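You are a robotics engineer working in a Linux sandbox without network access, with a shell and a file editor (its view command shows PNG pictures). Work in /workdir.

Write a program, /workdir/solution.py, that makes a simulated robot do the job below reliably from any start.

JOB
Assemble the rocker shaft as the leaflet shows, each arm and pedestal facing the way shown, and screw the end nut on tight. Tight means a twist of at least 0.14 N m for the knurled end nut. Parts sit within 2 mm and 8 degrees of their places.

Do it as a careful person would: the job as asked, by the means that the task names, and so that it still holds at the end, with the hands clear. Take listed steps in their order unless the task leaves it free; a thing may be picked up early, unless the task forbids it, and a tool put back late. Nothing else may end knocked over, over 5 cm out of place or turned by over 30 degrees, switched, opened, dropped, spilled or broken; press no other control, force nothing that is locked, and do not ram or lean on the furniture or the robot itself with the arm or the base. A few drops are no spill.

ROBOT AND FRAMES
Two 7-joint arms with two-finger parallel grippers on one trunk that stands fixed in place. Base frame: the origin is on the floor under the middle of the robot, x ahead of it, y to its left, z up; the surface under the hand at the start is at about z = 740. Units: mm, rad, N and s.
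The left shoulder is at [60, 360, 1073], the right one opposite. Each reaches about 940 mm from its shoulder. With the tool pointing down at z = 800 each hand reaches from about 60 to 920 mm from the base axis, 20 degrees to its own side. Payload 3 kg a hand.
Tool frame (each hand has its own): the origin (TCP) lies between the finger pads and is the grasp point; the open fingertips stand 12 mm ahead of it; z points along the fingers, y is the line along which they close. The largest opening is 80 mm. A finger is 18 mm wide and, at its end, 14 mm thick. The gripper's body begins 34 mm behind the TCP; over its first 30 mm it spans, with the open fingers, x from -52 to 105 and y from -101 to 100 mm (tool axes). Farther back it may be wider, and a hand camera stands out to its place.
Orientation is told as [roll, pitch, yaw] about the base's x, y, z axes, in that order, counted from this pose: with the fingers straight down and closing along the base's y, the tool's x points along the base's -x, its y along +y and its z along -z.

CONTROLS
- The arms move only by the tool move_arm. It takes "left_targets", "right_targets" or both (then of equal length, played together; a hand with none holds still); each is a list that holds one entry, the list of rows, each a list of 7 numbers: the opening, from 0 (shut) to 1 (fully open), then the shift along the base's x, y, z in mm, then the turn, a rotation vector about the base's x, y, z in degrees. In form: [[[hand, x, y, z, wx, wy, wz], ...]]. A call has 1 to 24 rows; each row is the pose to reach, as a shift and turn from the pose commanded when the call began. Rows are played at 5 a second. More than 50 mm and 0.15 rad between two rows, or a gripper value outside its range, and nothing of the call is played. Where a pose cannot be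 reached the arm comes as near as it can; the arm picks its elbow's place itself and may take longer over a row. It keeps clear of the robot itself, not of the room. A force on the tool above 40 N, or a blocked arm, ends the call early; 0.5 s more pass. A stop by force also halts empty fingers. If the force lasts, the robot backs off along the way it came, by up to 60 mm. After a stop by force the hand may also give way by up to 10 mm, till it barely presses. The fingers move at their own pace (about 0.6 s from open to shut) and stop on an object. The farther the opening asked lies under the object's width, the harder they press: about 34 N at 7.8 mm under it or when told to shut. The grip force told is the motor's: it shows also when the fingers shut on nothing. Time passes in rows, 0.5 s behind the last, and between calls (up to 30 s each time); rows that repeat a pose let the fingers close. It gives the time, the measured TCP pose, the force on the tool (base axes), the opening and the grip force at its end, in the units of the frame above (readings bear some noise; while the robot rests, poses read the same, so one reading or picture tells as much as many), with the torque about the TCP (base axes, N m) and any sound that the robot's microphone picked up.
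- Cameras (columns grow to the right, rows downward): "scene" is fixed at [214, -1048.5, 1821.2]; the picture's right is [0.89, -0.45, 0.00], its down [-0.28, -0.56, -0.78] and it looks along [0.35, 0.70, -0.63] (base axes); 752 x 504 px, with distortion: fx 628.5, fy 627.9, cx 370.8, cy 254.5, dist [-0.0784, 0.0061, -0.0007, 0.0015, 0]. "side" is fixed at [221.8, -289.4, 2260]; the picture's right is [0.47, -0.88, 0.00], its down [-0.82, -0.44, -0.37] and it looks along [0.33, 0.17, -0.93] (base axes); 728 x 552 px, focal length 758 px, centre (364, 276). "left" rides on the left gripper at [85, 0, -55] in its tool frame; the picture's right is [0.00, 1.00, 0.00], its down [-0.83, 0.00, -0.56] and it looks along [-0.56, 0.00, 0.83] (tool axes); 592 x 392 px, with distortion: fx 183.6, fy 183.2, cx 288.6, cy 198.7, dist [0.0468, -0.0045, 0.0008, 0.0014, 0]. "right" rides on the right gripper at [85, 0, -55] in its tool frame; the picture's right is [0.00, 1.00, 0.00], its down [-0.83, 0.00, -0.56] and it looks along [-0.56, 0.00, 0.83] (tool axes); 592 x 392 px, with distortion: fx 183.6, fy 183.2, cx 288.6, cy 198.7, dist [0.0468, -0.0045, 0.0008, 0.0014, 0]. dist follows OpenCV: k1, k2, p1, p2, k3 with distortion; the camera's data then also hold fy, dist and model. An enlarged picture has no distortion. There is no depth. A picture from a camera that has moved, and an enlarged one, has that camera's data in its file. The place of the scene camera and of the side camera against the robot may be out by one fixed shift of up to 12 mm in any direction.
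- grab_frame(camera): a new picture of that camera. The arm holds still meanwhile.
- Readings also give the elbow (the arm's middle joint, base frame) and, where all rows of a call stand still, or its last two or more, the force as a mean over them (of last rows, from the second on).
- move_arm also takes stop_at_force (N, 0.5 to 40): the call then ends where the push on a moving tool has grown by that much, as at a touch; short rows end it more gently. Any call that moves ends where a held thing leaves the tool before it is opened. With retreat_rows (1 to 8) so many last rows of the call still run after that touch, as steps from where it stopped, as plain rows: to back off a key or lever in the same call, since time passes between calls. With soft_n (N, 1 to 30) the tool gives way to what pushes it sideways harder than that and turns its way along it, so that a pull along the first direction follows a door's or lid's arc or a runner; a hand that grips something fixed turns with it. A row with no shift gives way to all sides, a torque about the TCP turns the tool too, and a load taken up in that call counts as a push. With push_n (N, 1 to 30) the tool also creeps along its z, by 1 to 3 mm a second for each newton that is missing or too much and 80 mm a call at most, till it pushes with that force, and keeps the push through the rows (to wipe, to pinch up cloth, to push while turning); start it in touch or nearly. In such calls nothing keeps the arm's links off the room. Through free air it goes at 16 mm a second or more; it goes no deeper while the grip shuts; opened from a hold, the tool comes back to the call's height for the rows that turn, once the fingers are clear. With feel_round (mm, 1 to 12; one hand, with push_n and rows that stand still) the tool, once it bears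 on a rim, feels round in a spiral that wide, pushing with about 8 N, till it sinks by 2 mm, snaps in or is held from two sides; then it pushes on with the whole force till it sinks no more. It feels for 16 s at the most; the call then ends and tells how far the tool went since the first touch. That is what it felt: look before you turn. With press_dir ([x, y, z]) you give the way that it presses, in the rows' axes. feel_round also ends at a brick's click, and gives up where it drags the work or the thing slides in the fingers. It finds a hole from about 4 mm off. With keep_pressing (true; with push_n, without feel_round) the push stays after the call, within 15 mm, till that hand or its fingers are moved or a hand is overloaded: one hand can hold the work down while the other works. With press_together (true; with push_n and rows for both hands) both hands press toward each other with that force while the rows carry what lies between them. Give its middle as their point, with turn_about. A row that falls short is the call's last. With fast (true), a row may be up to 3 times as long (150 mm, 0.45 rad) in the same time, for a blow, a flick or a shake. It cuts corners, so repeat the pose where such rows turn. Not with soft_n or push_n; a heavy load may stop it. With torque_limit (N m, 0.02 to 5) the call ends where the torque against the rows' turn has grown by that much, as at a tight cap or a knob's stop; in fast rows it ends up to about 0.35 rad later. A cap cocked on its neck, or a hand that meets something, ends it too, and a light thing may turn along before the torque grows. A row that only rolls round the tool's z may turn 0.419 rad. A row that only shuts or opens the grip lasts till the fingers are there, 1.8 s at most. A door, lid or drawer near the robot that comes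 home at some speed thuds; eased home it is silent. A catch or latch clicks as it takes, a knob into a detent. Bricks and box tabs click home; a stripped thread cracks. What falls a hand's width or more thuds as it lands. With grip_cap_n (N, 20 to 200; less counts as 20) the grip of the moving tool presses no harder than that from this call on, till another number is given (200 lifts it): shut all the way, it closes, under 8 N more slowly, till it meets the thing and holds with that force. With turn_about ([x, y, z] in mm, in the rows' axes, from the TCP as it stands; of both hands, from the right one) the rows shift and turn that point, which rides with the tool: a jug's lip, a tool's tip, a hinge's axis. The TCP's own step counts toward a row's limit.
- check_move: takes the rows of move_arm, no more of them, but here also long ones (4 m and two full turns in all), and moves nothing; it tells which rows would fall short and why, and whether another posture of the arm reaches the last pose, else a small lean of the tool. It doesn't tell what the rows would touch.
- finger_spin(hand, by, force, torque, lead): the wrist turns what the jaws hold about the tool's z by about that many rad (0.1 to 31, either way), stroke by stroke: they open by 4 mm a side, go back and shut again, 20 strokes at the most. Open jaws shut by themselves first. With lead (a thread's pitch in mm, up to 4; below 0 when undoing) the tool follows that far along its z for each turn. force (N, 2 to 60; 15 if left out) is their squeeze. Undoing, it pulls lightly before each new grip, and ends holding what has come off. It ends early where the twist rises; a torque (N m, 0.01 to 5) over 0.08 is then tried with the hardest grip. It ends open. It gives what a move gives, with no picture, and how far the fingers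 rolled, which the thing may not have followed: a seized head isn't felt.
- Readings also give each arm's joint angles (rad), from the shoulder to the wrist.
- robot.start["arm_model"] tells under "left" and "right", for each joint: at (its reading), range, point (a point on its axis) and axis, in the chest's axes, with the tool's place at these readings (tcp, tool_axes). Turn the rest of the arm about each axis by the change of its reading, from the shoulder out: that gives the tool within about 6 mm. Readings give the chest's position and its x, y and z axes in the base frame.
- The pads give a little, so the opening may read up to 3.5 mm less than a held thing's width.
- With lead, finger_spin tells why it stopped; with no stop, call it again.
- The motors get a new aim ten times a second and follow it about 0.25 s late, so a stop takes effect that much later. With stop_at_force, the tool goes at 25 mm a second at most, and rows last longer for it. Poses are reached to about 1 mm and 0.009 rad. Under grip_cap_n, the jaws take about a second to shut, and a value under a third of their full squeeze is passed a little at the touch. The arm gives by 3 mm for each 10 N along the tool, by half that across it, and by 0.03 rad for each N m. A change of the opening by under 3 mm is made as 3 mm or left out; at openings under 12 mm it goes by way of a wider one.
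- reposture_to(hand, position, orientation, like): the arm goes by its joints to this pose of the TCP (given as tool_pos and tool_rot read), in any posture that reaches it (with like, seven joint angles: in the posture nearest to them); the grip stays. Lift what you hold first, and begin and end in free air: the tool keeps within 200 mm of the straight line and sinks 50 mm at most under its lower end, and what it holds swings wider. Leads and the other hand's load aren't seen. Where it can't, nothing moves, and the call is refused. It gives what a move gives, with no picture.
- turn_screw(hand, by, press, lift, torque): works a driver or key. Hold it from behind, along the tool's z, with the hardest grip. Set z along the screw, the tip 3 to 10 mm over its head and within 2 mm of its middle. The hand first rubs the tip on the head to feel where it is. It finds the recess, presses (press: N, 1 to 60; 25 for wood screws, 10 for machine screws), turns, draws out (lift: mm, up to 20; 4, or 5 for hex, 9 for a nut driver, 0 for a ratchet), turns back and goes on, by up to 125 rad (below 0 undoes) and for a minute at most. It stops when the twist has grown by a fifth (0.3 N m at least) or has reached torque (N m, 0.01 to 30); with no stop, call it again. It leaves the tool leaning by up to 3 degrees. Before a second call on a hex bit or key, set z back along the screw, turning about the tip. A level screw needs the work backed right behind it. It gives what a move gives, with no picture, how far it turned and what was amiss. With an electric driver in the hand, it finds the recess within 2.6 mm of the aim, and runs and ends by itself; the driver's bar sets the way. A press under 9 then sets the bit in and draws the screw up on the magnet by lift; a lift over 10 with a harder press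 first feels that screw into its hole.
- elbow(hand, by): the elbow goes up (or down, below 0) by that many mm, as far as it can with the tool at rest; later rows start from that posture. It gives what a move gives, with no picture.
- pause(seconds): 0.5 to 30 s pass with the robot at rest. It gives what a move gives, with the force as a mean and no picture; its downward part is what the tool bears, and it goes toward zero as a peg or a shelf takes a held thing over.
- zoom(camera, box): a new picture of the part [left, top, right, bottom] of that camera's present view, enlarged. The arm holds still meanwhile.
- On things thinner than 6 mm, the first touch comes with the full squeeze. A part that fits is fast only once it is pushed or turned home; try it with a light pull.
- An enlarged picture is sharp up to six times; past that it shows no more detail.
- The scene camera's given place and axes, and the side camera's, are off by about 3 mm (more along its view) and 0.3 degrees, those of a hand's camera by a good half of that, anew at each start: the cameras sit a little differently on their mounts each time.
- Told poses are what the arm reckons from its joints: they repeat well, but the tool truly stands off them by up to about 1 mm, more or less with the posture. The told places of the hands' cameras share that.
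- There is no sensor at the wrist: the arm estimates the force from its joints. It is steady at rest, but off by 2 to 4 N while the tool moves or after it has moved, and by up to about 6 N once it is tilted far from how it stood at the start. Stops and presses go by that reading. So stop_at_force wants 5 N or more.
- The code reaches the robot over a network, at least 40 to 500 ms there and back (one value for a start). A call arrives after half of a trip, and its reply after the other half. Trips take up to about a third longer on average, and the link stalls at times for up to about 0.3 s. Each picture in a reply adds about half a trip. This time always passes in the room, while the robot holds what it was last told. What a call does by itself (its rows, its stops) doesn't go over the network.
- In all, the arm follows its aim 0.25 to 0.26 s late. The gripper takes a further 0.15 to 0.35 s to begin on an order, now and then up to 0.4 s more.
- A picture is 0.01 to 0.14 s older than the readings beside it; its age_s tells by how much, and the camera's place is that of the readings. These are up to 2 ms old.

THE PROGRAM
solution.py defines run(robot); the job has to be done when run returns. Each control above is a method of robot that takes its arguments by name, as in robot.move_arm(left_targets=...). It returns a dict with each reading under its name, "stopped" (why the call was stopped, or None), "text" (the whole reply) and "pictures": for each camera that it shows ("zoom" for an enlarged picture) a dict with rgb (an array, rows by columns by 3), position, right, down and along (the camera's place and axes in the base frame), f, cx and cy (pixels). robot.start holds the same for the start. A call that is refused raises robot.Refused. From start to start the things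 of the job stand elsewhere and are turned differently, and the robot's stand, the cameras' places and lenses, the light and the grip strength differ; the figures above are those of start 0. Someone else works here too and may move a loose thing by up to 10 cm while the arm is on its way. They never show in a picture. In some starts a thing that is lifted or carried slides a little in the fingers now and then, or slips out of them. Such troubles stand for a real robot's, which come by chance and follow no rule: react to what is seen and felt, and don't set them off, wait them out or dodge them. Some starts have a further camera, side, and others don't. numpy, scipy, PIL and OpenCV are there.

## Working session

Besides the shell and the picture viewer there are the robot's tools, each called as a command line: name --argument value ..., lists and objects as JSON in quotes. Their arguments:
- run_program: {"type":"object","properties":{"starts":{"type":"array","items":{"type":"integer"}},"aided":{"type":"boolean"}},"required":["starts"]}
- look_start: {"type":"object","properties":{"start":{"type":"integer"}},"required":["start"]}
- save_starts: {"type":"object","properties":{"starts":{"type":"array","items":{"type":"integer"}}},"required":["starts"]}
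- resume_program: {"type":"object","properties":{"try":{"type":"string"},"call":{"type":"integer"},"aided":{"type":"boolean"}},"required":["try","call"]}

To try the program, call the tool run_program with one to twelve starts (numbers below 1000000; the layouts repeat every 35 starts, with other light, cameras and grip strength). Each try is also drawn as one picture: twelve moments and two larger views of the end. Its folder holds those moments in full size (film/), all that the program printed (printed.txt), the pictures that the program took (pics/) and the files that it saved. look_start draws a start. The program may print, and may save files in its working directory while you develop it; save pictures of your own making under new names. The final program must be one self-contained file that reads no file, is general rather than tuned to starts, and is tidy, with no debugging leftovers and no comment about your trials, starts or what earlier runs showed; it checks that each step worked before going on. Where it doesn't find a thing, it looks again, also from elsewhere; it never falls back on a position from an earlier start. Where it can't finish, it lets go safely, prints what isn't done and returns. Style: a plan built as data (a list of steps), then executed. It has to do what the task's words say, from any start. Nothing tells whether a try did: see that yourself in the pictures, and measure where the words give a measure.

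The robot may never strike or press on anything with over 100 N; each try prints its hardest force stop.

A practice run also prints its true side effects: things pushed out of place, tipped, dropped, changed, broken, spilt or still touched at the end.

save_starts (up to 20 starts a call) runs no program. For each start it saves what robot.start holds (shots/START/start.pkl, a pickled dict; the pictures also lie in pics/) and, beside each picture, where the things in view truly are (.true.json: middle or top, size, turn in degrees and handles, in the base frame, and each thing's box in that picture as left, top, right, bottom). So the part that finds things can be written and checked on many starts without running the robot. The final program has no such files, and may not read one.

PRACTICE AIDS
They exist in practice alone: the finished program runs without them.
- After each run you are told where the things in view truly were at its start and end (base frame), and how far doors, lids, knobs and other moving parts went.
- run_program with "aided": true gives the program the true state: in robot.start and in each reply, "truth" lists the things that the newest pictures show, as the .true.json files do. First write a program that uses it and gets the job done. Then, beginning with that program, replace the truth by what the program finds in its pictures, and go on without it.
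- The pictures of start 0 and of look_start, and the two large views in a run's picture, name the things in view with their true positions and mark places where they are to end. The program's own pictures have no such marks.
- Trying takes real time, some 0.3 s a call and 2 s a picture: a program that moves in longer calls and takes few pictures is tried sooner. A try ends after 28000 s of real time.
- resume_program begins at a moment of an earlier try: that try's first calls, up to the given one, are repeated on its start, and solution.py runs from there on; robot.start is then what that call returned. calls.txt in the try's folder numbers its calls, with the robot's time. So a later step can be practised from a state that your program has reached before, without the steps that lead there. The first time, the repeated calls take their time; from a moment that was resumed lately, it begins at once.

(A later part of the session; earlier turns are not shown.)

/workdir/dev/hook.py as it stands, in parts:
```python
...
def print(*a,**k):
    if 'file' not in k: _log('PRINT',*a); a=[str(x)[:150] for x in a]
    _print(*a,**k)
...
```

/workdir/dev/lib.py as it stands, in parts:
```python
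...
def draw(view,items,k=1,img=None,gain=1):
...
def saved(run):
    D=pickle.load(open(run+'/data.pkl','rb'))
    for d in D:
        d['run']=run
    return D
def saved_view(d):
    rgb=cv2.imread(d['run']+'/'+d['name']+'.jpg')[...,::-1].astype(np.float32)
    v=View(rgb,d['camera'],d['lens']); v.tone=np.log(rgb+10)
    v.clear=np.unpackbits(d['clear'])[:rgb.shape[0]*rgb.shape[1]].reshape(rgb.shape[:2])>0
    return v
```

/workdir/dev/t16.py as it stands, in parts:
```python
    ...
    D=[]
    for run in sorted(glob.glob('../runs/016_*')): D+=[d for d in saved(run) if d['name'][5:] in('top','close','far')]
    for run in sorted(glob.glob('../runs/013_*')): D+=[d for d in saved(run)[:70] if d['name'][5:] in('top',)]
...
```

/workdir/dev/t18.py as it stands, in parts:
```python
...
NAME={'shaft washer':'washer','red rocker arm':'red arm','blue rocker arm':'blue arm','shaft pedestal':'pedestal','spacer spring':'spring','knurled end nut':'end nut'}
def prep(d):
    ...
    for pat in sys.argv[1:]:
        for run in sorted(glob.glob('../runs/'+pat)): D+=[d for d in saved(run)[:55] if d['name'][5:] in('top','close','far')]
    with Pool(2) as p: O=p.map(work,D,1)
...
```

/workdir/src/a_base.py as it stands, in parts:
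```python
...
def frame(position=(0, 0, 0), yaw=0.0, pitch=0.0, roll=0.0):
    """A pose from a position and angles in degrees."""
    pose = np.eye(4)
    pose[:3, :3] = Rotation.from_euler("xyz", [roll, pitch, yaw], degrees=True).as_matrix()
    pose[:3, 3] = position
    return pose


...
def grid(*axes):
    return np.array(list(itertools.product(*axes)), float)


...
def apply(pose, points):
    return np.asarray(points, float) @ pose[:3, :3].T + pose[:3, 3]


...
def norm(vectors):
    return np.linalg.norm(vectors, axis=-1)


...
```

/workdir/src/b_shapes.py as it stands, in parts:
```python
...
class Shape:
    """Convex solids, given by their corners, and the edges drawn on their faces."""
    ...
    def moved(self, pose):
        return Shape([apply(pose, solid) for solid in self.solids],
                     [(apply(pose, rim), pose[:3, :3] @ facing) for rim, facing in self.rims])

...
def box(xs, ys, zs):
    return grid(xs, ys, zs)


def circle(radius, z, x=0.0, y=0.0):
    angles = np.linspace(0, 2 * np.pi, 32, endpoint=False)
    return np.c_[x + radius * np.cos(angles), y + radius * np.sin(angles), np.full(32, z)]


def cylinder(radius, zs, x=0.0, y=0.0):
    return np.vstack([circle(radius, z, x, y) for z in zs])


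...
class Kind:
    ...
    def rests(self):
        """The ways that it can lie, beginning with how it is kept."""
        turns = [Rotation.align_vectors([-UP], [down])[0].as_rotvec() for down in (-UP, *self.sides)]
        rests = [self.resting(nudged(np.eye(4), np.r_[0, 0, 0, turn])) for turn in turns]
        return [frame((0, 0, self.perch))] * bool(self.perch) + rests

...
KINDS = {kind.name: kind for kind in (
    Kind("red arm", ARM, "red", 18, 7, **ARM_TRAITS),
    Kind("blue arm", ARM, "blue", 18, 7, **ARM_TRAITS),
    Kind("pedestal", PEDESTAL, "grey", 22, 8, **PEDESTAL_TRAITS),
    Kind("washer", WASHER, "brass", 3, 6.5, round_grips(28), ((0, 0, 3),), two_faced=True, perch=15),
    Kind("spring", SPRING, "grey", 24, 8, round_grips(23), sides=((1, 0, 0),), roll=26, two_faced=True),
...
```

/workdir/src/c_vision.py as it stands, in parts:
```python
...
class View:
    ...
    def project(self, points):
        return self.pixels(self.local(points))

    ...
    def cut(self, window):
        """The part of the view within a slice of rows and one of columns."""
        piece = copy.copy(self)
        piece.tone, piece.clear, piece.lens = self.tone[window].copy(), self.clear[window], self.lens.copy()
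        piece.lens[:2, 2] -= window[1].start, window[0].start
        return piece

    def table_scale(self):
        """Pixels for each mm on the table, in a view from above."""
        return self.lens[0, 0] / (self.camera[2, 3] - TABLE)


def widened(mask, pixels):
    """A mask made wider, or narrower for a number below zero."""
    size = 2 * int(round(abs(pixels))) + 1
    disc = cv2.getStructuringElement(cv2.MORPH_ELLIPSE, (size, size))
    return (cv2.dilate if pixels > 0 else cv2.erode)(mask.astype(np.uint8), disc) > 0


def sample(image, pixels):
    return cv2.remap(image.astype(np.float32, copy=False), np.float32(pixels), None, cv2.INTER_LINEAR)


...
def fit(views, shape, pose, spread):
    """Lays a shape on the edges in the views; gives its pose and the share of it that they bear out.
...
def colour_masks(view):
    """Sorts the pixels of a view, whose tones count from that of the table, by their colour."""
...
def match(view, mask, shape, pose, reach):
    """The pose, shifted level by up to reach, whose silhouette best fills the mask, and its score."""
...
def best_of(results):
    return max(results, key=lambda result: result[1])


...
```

View /tmp/a.png

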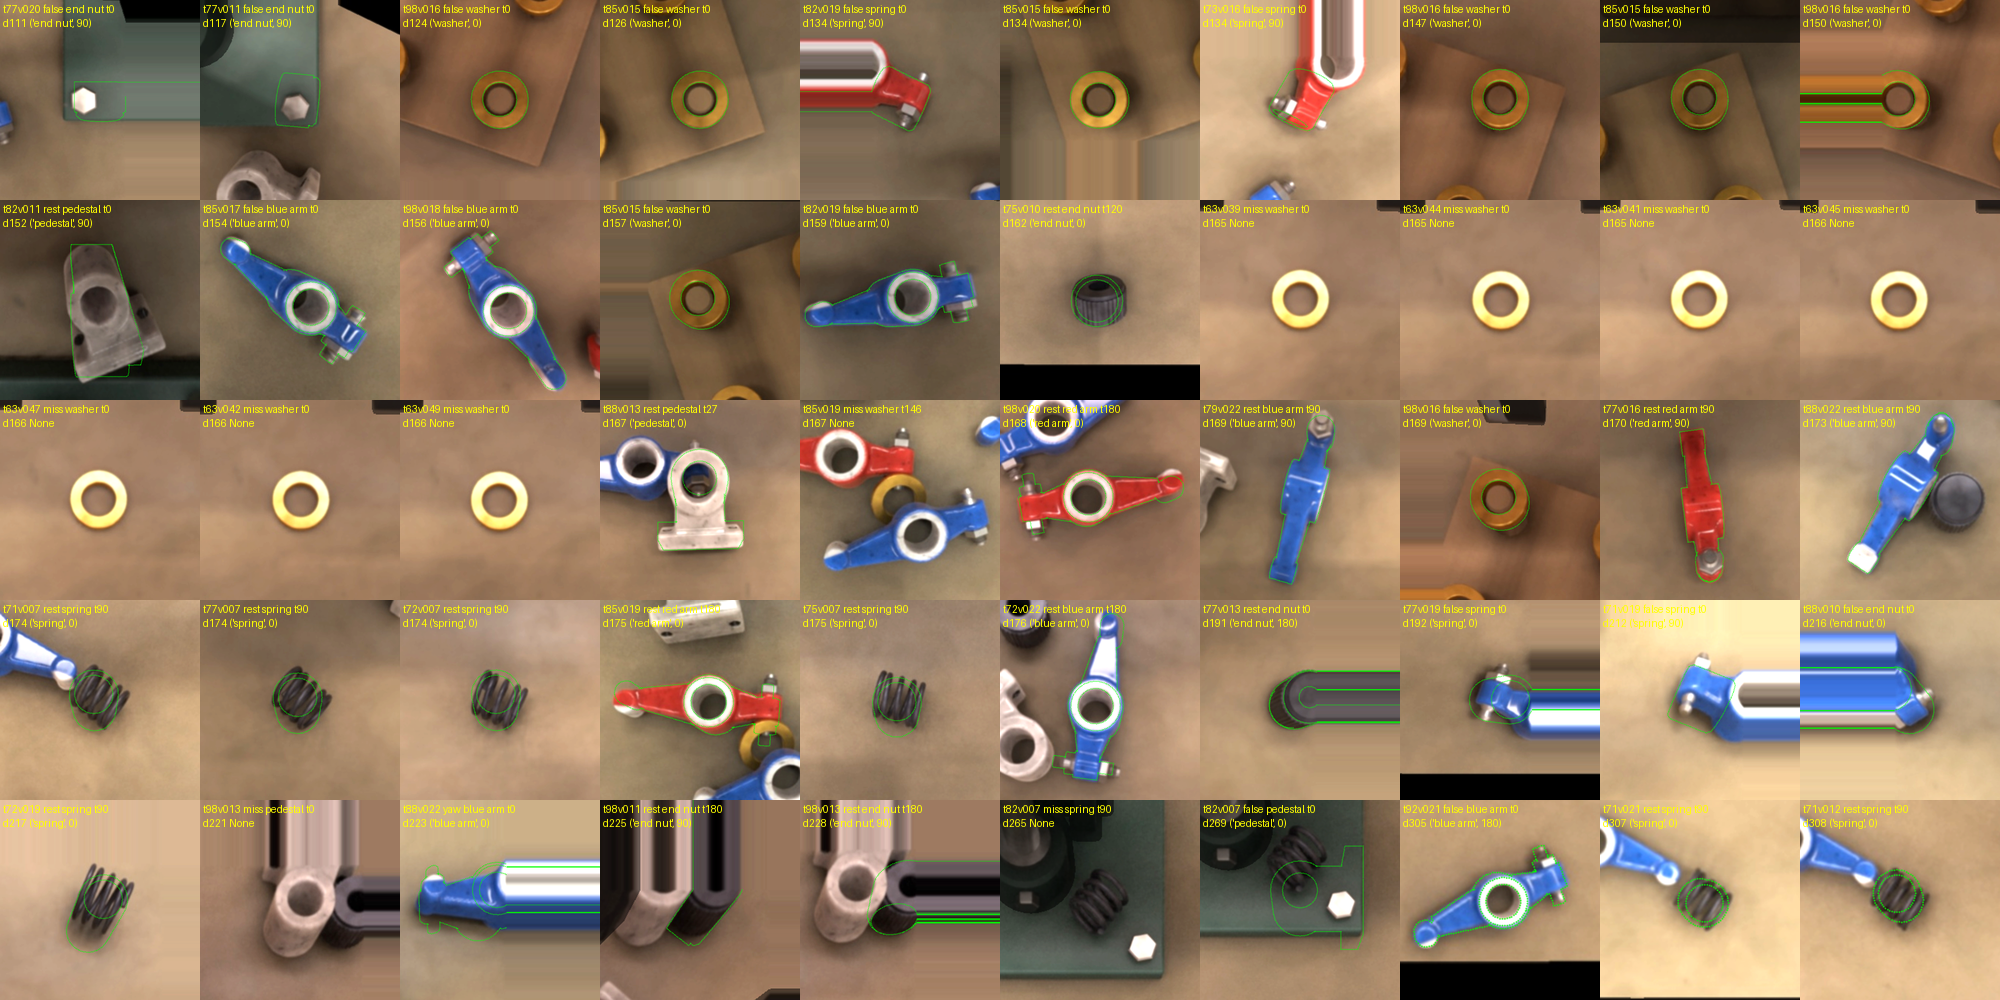

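```bash
cd /workdir/dev; cat > t19.py <<'E'
from t18 import *
def get(run,name): return [d for d in saved(glob.glob('../runs/'+run)[0]) if d['name'][:4]==name][0]
def stat(v,pts,tag):
    t=sample(v.tone,v.project(pts)[None])[0]; l=t[:,1]; r=t[:,0]-l; b=t[:,2]-l
    print(tag,*['%s %.2f/%.2f/%.2f'%(n,*np.percentile(a,(10,50,90))) for n,a in(('light',l),('red',r),('blue',b))])
d=get('013_*63','v039'); v=prep(d); stat(v,circle(11,743,500,0),'glint washer')
d=get('016_*85','v015'); v=prep(d); 
for t in d['truth']:
    if 'washer' in t['name'] and 'rack' not in t['name']: stat(v,circle(11,758,*t['centre'][:2]),'washer')
for run,n in(('016_*77','v020'),('016_*77','v011'),('016_*82','v007'),('016_*82','v006'),('016_*104','v001'),('016_*73','v001')):
    d=get(run,n); v=prep(d); P=apply(d['stand'],grid(range(-52,-22,3),range(-66,67,3),(8,))); P=P[sample(v.clear,v.project(P)[None])[0]>.99]
    stat(v,P,'plate')
    for t in d['truth']:
        if 'spring' in t['name'] and t['centre'][2]>755: stat(v,grid(range(-8,9),range(-8,9),(8,))+t['centre'],' spring on plate')
    if n=='v007':
        raw=saved_view(d); im=draw(raw,[(Shape([cylinder(7,(8,13),x,y) for x in(-43,51) for y in(-58,58)]+[box((-29,-20),(-4,4),(14,22))]),d['stand'])],2,gain=1.5); Image.fromarray(im).save('/tmp/b.png')
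# arms: margin between upright and flipped
def margin(d):
    v=prep(d); m=colour_masks(v); out=[]; done=[]
    for t in d['truth']:
        if 'arm' in t['name'] and t['tilt'] in(0,180) and t['centre'][2]<751 and t['centre'] not in done:
            P=np.array(t['centre']); done.append(t['centre']); kind=KINDS[NAME[t['name']]]
            if sample(v.clear,v.project(circle(40,P[2],*P[:2]))[None]).mean()<0.99 or norm(P-v.camera[:3,3])>400: continue
            c=v.project(P); sc=v.table_scale(); w=tuple(slice(max(0,int(a-70*sc)),int(a+70*sc)) for a in c[::-1]); u=v.cut(w)
            mask=(m['thing']|widened(widened(m[kind.colour],15*sc),-15*sc))[w]; r=[]
            for rest in kind.rests()[:2]:
                sh=kind.shape.moved(rest)
                pose,f=best_of(match(u,mask,sh,frame((*P[:2],740),y),12) for y in range(0,360,12))
                pose,s=fit([u],sh,pose,(2,2,0,0,0,5)); f2=match(u,mask,sh,pose,1)[1]
                p=pose@rest; paint=m[kind.colour][w]
                pr=lambda mk,pts: sample(mk,u.project(apply(p,pts))[None]).mean()
                r.append((f,f2,s,pr(mask,box((-15,-12.5),(-28,-27,-26),(10,))),pr(paint,box((-8.5,-7.5),(-29,-27,-25),(13,))),pr(paint,box((-2,0),(39,41,43),(15,)))-pr(paint,box((5,6.5),(39,41,43),(15,)))))
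            out.append((t['tilt'],norm(P-v.camera[:3,3]),np.subtract(*r)))
    return out
D=[]
for run in sorted(glob.glob('../runs/016_*')): D+=[d for d in saved(run) if d['name'][5:] in('close','far')]
with Pool(2) as p: R=sum(p.map(margin,D),[])
np.set_printoptions(precision=2,suppress=True)
for tl in(0,180):
    for near in(1,0):
        A=np.array([r[2] for r in R if r[0]==tl and (r[1]<250)==near]); print(tl,near,len(A),'min',A.min(0),'med',np.median(A,0),'max',A.max(0))
E
time OMP_NUM_THREADS=1 python3 t19.py
```

```text
glint washer light 0.64/0.73/0.81 red -0.21/-0.15/-0.05 blue -0.37/-0.20/-0.08
plate light -0.12/0.00/0.69 red -0.31/-0.24/-0.09 blue 0.12/0.15/0.17
plate light -0.38/-0.25/0.19 red -0.32/-0.30/-0.26 blue 0.10/0.12/0.14
plate light -0.54/-0.26/-0.12 red -0.31/-0.27/-0.15 blue 0.11/0.13/0.16
 spring on plate light -1.18/-0.72/-0.44 red -0.22/-0.11/-0.06 blue 0.12/0.21/0.26
 spring on plate light -1.18/-0.72/-0.44 red -0.22/-0.11/-0.06 blue 0.12/0.21/0.26
 spring on plate light -1.18/-0.72/-0.44 red -0.22/-0.11/-0.06 blue 0.12/0.21/0.26
 spring on plate light -1.18/-0.72/-0.44 red -0.22/-0.11/-0.06 blue 0.12/0.21/0.26
plate light -0.39/-0.16/-0.03 red -0.35/-0.31/-0.15 blue 0.10/0.12/0.15
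 spring on plate light 0.00/0.00/0.00 red 0.00/0.00/0.00 blue 0.00/0.00/0.00
 spring on plate light 0.00/0.00/0.00 red 0.00/0.00/0.00 blue 0.00/0.00/0.00
 spring on plate light 0.00/0.00/0.00 red 0.00/0.00/0.00 blue 0.00/0.00/0.00
 spring on plate light 0.00/0.00/0.00 red 0.00/0.00/0.00 blue 0.00/0.00/0.00Traceback (most recent call last):
  File "/workdir/dev/t19.py", line 12, in <module>
    stat(v,P,'plate')
    ~~~~^^^^^^^^^^^^^
  File "/workdir/dev/t19.py", line 4, in stat
    t=sample(v.tone,v.project(pts)[None])[0]; l=t[:,1]; r=t[:,0]-l; b=t[:,2]-l
      ~~~~~~^^^^^^^^^^^^^^^^^^^^^^^^^^^^^
  File "/tmp/all.py", line 355, in sample
    return cv2.remap(image.astype(np.float32, copy=False), np.float32(pixels), None, cv2.INTER_LINEAR)
           ~~~~~~~~~^^^^^^^^^^^^^^^^^^^^^^^^^^^^^^^^^^^^^^^^^^^^^^^^^^^^^^^^^^^^^^^^^^^^^^^^^^^^^^^^^^
cv2.error: OpenCV(4.12.0) /io/opencv/modules/imgproc/src/imgwarp.cpp:1703: error: (-215:Assertion failed) !_map1.empty() in function 'remap'


real	0m1.902s
user	0m1.704s
sys	0m0.184s
```

View /tmp/b.png

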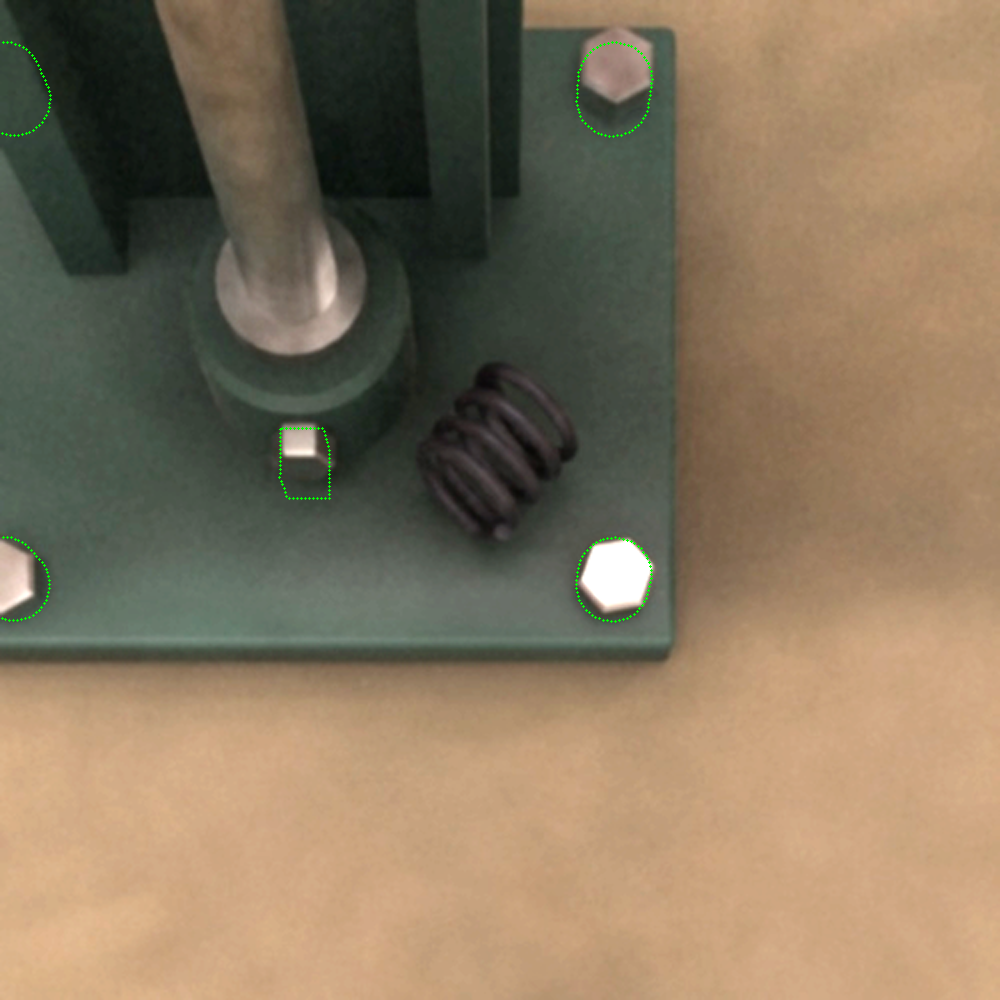

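```bash
cd /workdir; ls; wc -l src/*.py dev/*.py; cat src/a_base.py src/b_shapes.py
```

```text
dev
pics
runs
shots
solution.py
src
start0
   115 src/a_base.py
   173 src/b_shapes.py
   302 src/c_vision.py
   103 src/d_kin.py
   237 src/e_plan.py
   140 src/f_hand.py
   371 src/g_job.py
    11 dev/aid.py
    42 dev/base.py
     5 dev/build.py
    26 dev/cards.py
    27 dev/e1.py
    46 dev/e10.py
    35 dev/e2.py
    30 dev/e3.py
    34 dev/e4.py
    15 dev/e5.py
    58 dev/e6.py
    38 dev/e7.py
    44 dev/e8.py
    18 dev/e9.py
    75 dev/hook.py
    40 dev/lib.py
   132 dev/old_kin.py
    14 dev/sheet.py
    19 dev/stands.py
    22 dev/surv.py
    22 dev/t1.py
    38 dev/t10.py
    11 dev/t11.py
    22 dev/t12.py
    13 dev/t13.py
     9 dev/t14.py
    12 dev/t15.py
    39 dev/t16.py
    39 dev/t17.py
    56 dev/t18.py
    41 dev/t19.py
     4 dev/t2.py
    20 dev/t3.py
    25 dev/t4.py
     9 dev/t5.py
    30 dev/t6.py
    56 dev/t7.py
    14 dev/t8.py
    16 dev/t9.py
    36 dev/t_kin.py
    20 dev/tri.py
    20 dev/truth.py
     9 dev/world.py
  2733 total
"""Assembles the rocker shaft: finds each part, threads it on the shaft and screws the nut on.

Lengths are in mm and poses are 4 x 4 matrices in the base frame. A part's own frame has its
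origin in the middle of the bore's lower end and z along the bore; on the shaft its x points
at the guide and its y to the left.
"""
import copy
import itertools
from dataclasses import dataclass, field, replace

import cv2
import numpy as np
from scipy.spatial.transform import Rotation

TABLE = 740.0
OPEN = 80.0
HANDS = ("left", "right")
UP = np.array([0.0, 0.0, 1.0])


# ------------------------------------------------------------------------------------ geometry

def frame(position=(0, 0, 0), yaw=0.0, pitch=0.0, roll=0.0):
    """A pose from a position and angles in degrees."""
    pose = np.eye(4)
    pose[:3, :3] = Rotation.from_euler("xyz", [roll, pitch, yaw], degrees=True).as_matrix()
    pose[:3, 3] = position
    return pose


def tool_frame(position=(0, 0, 0), yaw=0.0, pitch=0.0, roll=0.0):
    """A tool pose. At zero angles the fingers point down; a positive pitch lifts the camera."""
    return frame(position, yaw, pitch, roll) @ np.diag([-1.0, 1.0, -1.0, 1.0])


def tool_frames(angles):
    """Tool poses at the origin for many rows of yaw, pitch and roll."""
    poses = np.tile(np.eye(4), (len(angles), 1, 1))
    poses[:, :3, :3] = Rotation.from_euler("ZYX", angles, degrees=True).as_matrix() * (-1, 1, -1)
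    return poses


def grid(*axes):
    return np.array(list(itertools.product(*axes)), float)


def shifted(pose, shift):
    moved = np.array(pose, float)
    moved[..., :3, 3] += shift
    return moved


def raised(poses, z):
    """The poses, lifted to at least that height."""
    higher = np.array(poses)
    higher[..., 2, 3] = np.maximum(higher[..., 2, 3], z)
    return higher


def apply(pose, points):
    return np.asarray(points, float) @ pose[:3, :3].T + pose[:3, 3]


def inverse(pose):
    return np.linalg.inv(pose)


def nudged(pose, step):
    """The pose after a shift and a turn (a rotation vector in rad), both in its own axes."""
    delta = np.eye(4)
    delta[:3, :3] = Rotation.from_rotvec(step[3:]).as_matrix()
    delta[:3, 3] = step[:3]
    return pose @ delta


def difference(start, end):
    """The step that nudges one pose onto another."""
    delta = inverse(start) @ end
    return np.r_[delta[:3, 3], Rotation.from_matrix(delta[:3, :3]).as_rotvec()]


def heading(pose):
    return float(np.degrees(np.arctan2(pose[1, 0], pose[0, 0])))


def lean(pose):
    """The angle in degrees between a pose's z and the vertical, either way up."""
    return np.degrees(np.arccos(np.minimum(1.0, np.abs(pose[..., 2, 2]))))


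def tilt(pose):
    """The angle in degrees between a pose's z and straight up."""
    return float(np.degrees(np.arccos(np.clip(pose[2, 2], -1, 1))))


def wrapped(degrees):
    return (degrees + 180.0) % 360.0 - 180.0


def norm(vectors):
    return np.linalg.norm(vectors, axis=-1)


def dot(first, second):
    return np.sum(first * second, axis=-1)


def unit(vectors):
    return vectors / np.maximum(norm(vectors)[..., None], 1e-9)


def gap(first, second):
    """The level distance between two poses."""
    return float(norm(first[:2, 3] - second[:2, 3]))

# -------------------------------------------------------------------------------------- shapes

@dataclass(eq=False)
class Shape:
    """Convex solids, given by their corners, and the edges drawn on their faces."""

    solids: list
    rims: list = field(default_factory=list)

    def moved(self, pose):
        return Shape([apply(pose, solid) for solid in self.solids],
                     [(apply(pose, rim), pose[:3, :3] @ facing) for rim, facing in self.rims])

    def corners(self, pose):
        return apply(pose, np.vstack(self.solids))


def box(xs, ys, zs):
    return grid(xs, ys, zs)


def circle(radius, z, x=0.0, y=0.0):
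    angles = np.linspace(0, 2 * np.pi, 32, endpoint=False)
    return np.c_[x + radius * np.cos(angles), y + radius * np.sin(angles), np.full(32, z)]


def cylinder(radius, zs, x=0.0, y=0.0):
    return np.vstack([circle(radius, z, x, y) for z in zs])


def end_rims(height, *radii):
    """Circles on both ends of a part, each with the way that it faces."""
    return [(circle(radius, z), way * UP) for radius in radii for z, way in ((0, -1), (height, 1))]


ARM = Shape([
    cylinder(13, (0, 18)),
    np.r_[box((-9, 9), (10,), (3, 15)), box((-3.5, 5.3), (35,), (4, 14))],
    cylinder(5.7, (3, 15), 2.4, 40.5),
    np.r_[box((-9, 9), (-10,), (3, 15)), box((-6, 5), (-22,), (4, 14))],
    *(cylinder(radius, xs, 9, -27)[:, ::-1]
      for radius, xs in ((6.5, (-7, 5)), (5.4, (-11.5, -7)), (2.9, (-17.5, 12.2))))],
    end_rims(18, 8.35, 11.7))
PEDESTAL = Shape([
    cylinder(14, (0, 22)),
    box((0, 22), (-12, 12), (1, 21)),
    box((21.3, 30), (-21, 21), (0, 22))], end_rims(22, 8.3))
WASHER = Shape([cylinder(14, (0, 3))], end_rims(3, 8.4))
SPRING = Shape([np.r_[cylinder(11.4, (1.8, 22.2)), cylinder(10.3, (0.3, 23.7))]],
               [(circle(8.9, z), way * UP) for z, way in ((1.5, -1), (22.5, 1))])
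NUT = Shape([cylinder(12.8, (0, 14.5)), np.r_[cylinder(11.8, (14.5, 16.5)), circle(10.3, 18)]],
            [(circle(5, 0), -UP), (circle(12.3, 0), -UP), (circle(10.3, 18), UP)])

# The stand's frame is on the table, under the shaft.
PLATE_TOP, FIRST_SEAT, SHOULDER, TIP = 8.0, 34.0, 186.0, 202.0
PLATE = Shape([box((-55, 63), (-70, 70), (0, PLATE_TOP))])
SHAFT = Shape([
    cylinder(8, (FIRST_SEAT, SHOULDER)),
    np.r_[circle(8, SHOULDER), circle(5, SHOULDER + 3)],
    np.r_[cylinder(5, (SHOULDER, TIP - 2)), circle(3.3, TIP)]])
TOWER = Shape([
    cylinder(20, (PLATE_TOP, 30)),
    box((31, 38), (-40, 53), (PLATE_TOP, 173)),
    box((15, 38), (36, 47), (PLATE_TOP, 175)),
    box((18, 38), (-34, -24), (PLATE_TOP, 175))] + SHAFT.solids)
STAND = Shape(PLATE.solids + TOWER.solids)

# A peg of the washers' rack with its share of the board, from the washer on it.
PEG = Shape([cylinder(11, (-15, 0)), cylinder(7, (0, 3)), cylinder(45, (-15, -11))])


@dataclass
class Card:
    """A leaning card. Its frame leans with it and starts where its face would meet the table."""

    half_width: float
    span: tuple     # where its face begins and ends
    slope: float    # in degrees from the vertical
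    place: tuple    # about where it stands from the shaft

    def foot(self):
        return Shape([box((0, 1), (-self.half_width, self.half_width), self.span[0] + np.array([0, 40]))])

    def bulk(self):
        """The card with the prop behind it and the ledge that a raised card stands on."""
        ys = (-self.half_width, self.half_width)
        heel = apply(frame(pitch=-self.slope), box((260,), ys, (0,)))
        ledge = [box((-12, 0), ys, (-4, 12))] if self.span[0] else []
        return Shape([np.r_[box((0,), ys, self.span), heel]] + ledge)


CARDS = (Card(210, (0, 304), 29.4, (140, 290, 0)), Card(180, (17, 313), 20.8, (175, -260, 0)))

# The edges of the black pads' sides that face the camera, in the tool frame, with the jaws open.
PADS = Shape([], [(box((9,), way * np.array(ys), zs), np.array([1.0, 0.0, 0.0])) for way in (-1, 1)
                  for ys, zs in (((40, 49), (9,)), ((42, 49), (-6.2,)), ((49.3,), (-5, 8)))])


def gripper(width):
    """What the hand's camera sees of the gripper, in the tool frame."""
    solids = [box((-25, 25), (-105, 105), (-60, -34))]
    for way in (-1, 1):
        inner, outer = way * width / 2, way * (width / 2 + 14.2)
        solids.append(box((-9, 9), (inner, outer), (-6.2, 9)))
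        solids.append(np.r_[box((-9, 9), (inner + way * 6, outer + way * 2), (-6,)),
                            box((-11, 11), (inner + way * 6, outer + way * 14), (-36,))])
    return Shape(solids)


@dataclass(eq=False)
class Kind:
    """A kind of part."""

    name: str
    shape: Shape
    colour: str
    height: float
    hold: float             # how far behind its middle the TCP takes it
    grips: list             # ways to grip it: the jaws' turn, their middle's x, its width there, their skew
    spots: tuple = ()       # where on its top a fingertip can slide it about
    sides: tuple = ()       # how else it can lie: which way is down, in its own frame
    roll: float = 14.0      # by how much the jaws may lean sideways when they only move it aside
    facing: bool = False    # whether its turn on the shaft matters
    two_faced: bool = False  # whether it is the same either way up
    perch: float = 0.0      # how high above the table it is kept

    def middle(self, pose):
        return apply(pose, (0, 0, self.height / 2))

    def resting(self, pose):
        """The pose, shifted so that the part lies on z = 0 with its middle over the origin."""
        return shifted(pose, np.r_[-self.middle(pose)[:2], -self.shape.corners(pose)[:, 2].min()])

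    def rests(self):
        """The ways that it can lie, beginning with how it is kept."""
        turns = [Rotation.align_vectors([-UP], [down])[0].as_rotvec() for down in (-UP, *self.sides)]
        rests = [self.resting(nudged(np.eye(4), np.r_[0, 0, 0, turn])) for turn in turns]
        return [frame((0, 0, self.perch))] * bool(self.perch) + rests

    def upset(self, pose):
        """By how many degrees it is from standing upright."""
        return lean(pose) if self.two_faced else tilt(pose)


def round_grips(width):
    return [(turn, 0, width, 0) for turn in range(0, 360, 12)]


ARM_TRAITS = dict(
    grips=[(turn, 0, 26, skew) for turn in (-90, 90) for skew in range(-36, 37, 9)],
    spots=((0, 0, 18), (-1, -27, 15), (2.4, 40, 15)),
    sides=((0, 0, 1), (-1, 0.25, 0), (1, 0.125, 0)), facing=True)
PEDESTAL_TRAITS = dict(
    grips=[(turn, x, width, skew) for turn, x, width in ((0, 0, 28), (180, 0, 28), (-90, 8, 44), (90, 8, 44))
           for skew in range(-27, 28, 9)],
    spots=((0, 0, 22), (-10, 0, 22), (0, 10, 22), (0, -10, 22), (26, 16, 22), (26, -16, 22)),
    sides=((1, 0, 0), (-0.3, 1, 0)), facing=True, two_faced=True)
KINDS = {kind.name: kind for kind in (
    Kind("red arm", ARM, "red", 18, 7, **ARM_TRAITS),
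    Kind("blue arm", ARM, "blue", 18, 7, **ARM_TRAITS),
    Kind("pedestal", PEDESTAL, "grey", 22, 8, **PEDESTAL_TRAITS),
    Kind("washer", WASHER, "brass", 3, 6.5, round_grips(28), ((0, 0, 3),), two_faced=True, perch=15),
    Kind("spring", SPRING, "grey", 24, 8, round_grips(23), sides=((1, 0, 0),), roll=26, two_faced=True),
    Kind("end nut", NUT, "grey", 18, 9, round_grips(26), ((0, 0, 18),), ((0, 0, 1), (1, 0, 0), (1, 0, 0.67))))}


@dataclass(eq=False)
class Part:
    kind: Kind
    pose: np.ndarray

    def is_upright(self):
        return self.kind.upset(self.pose) < 20
```

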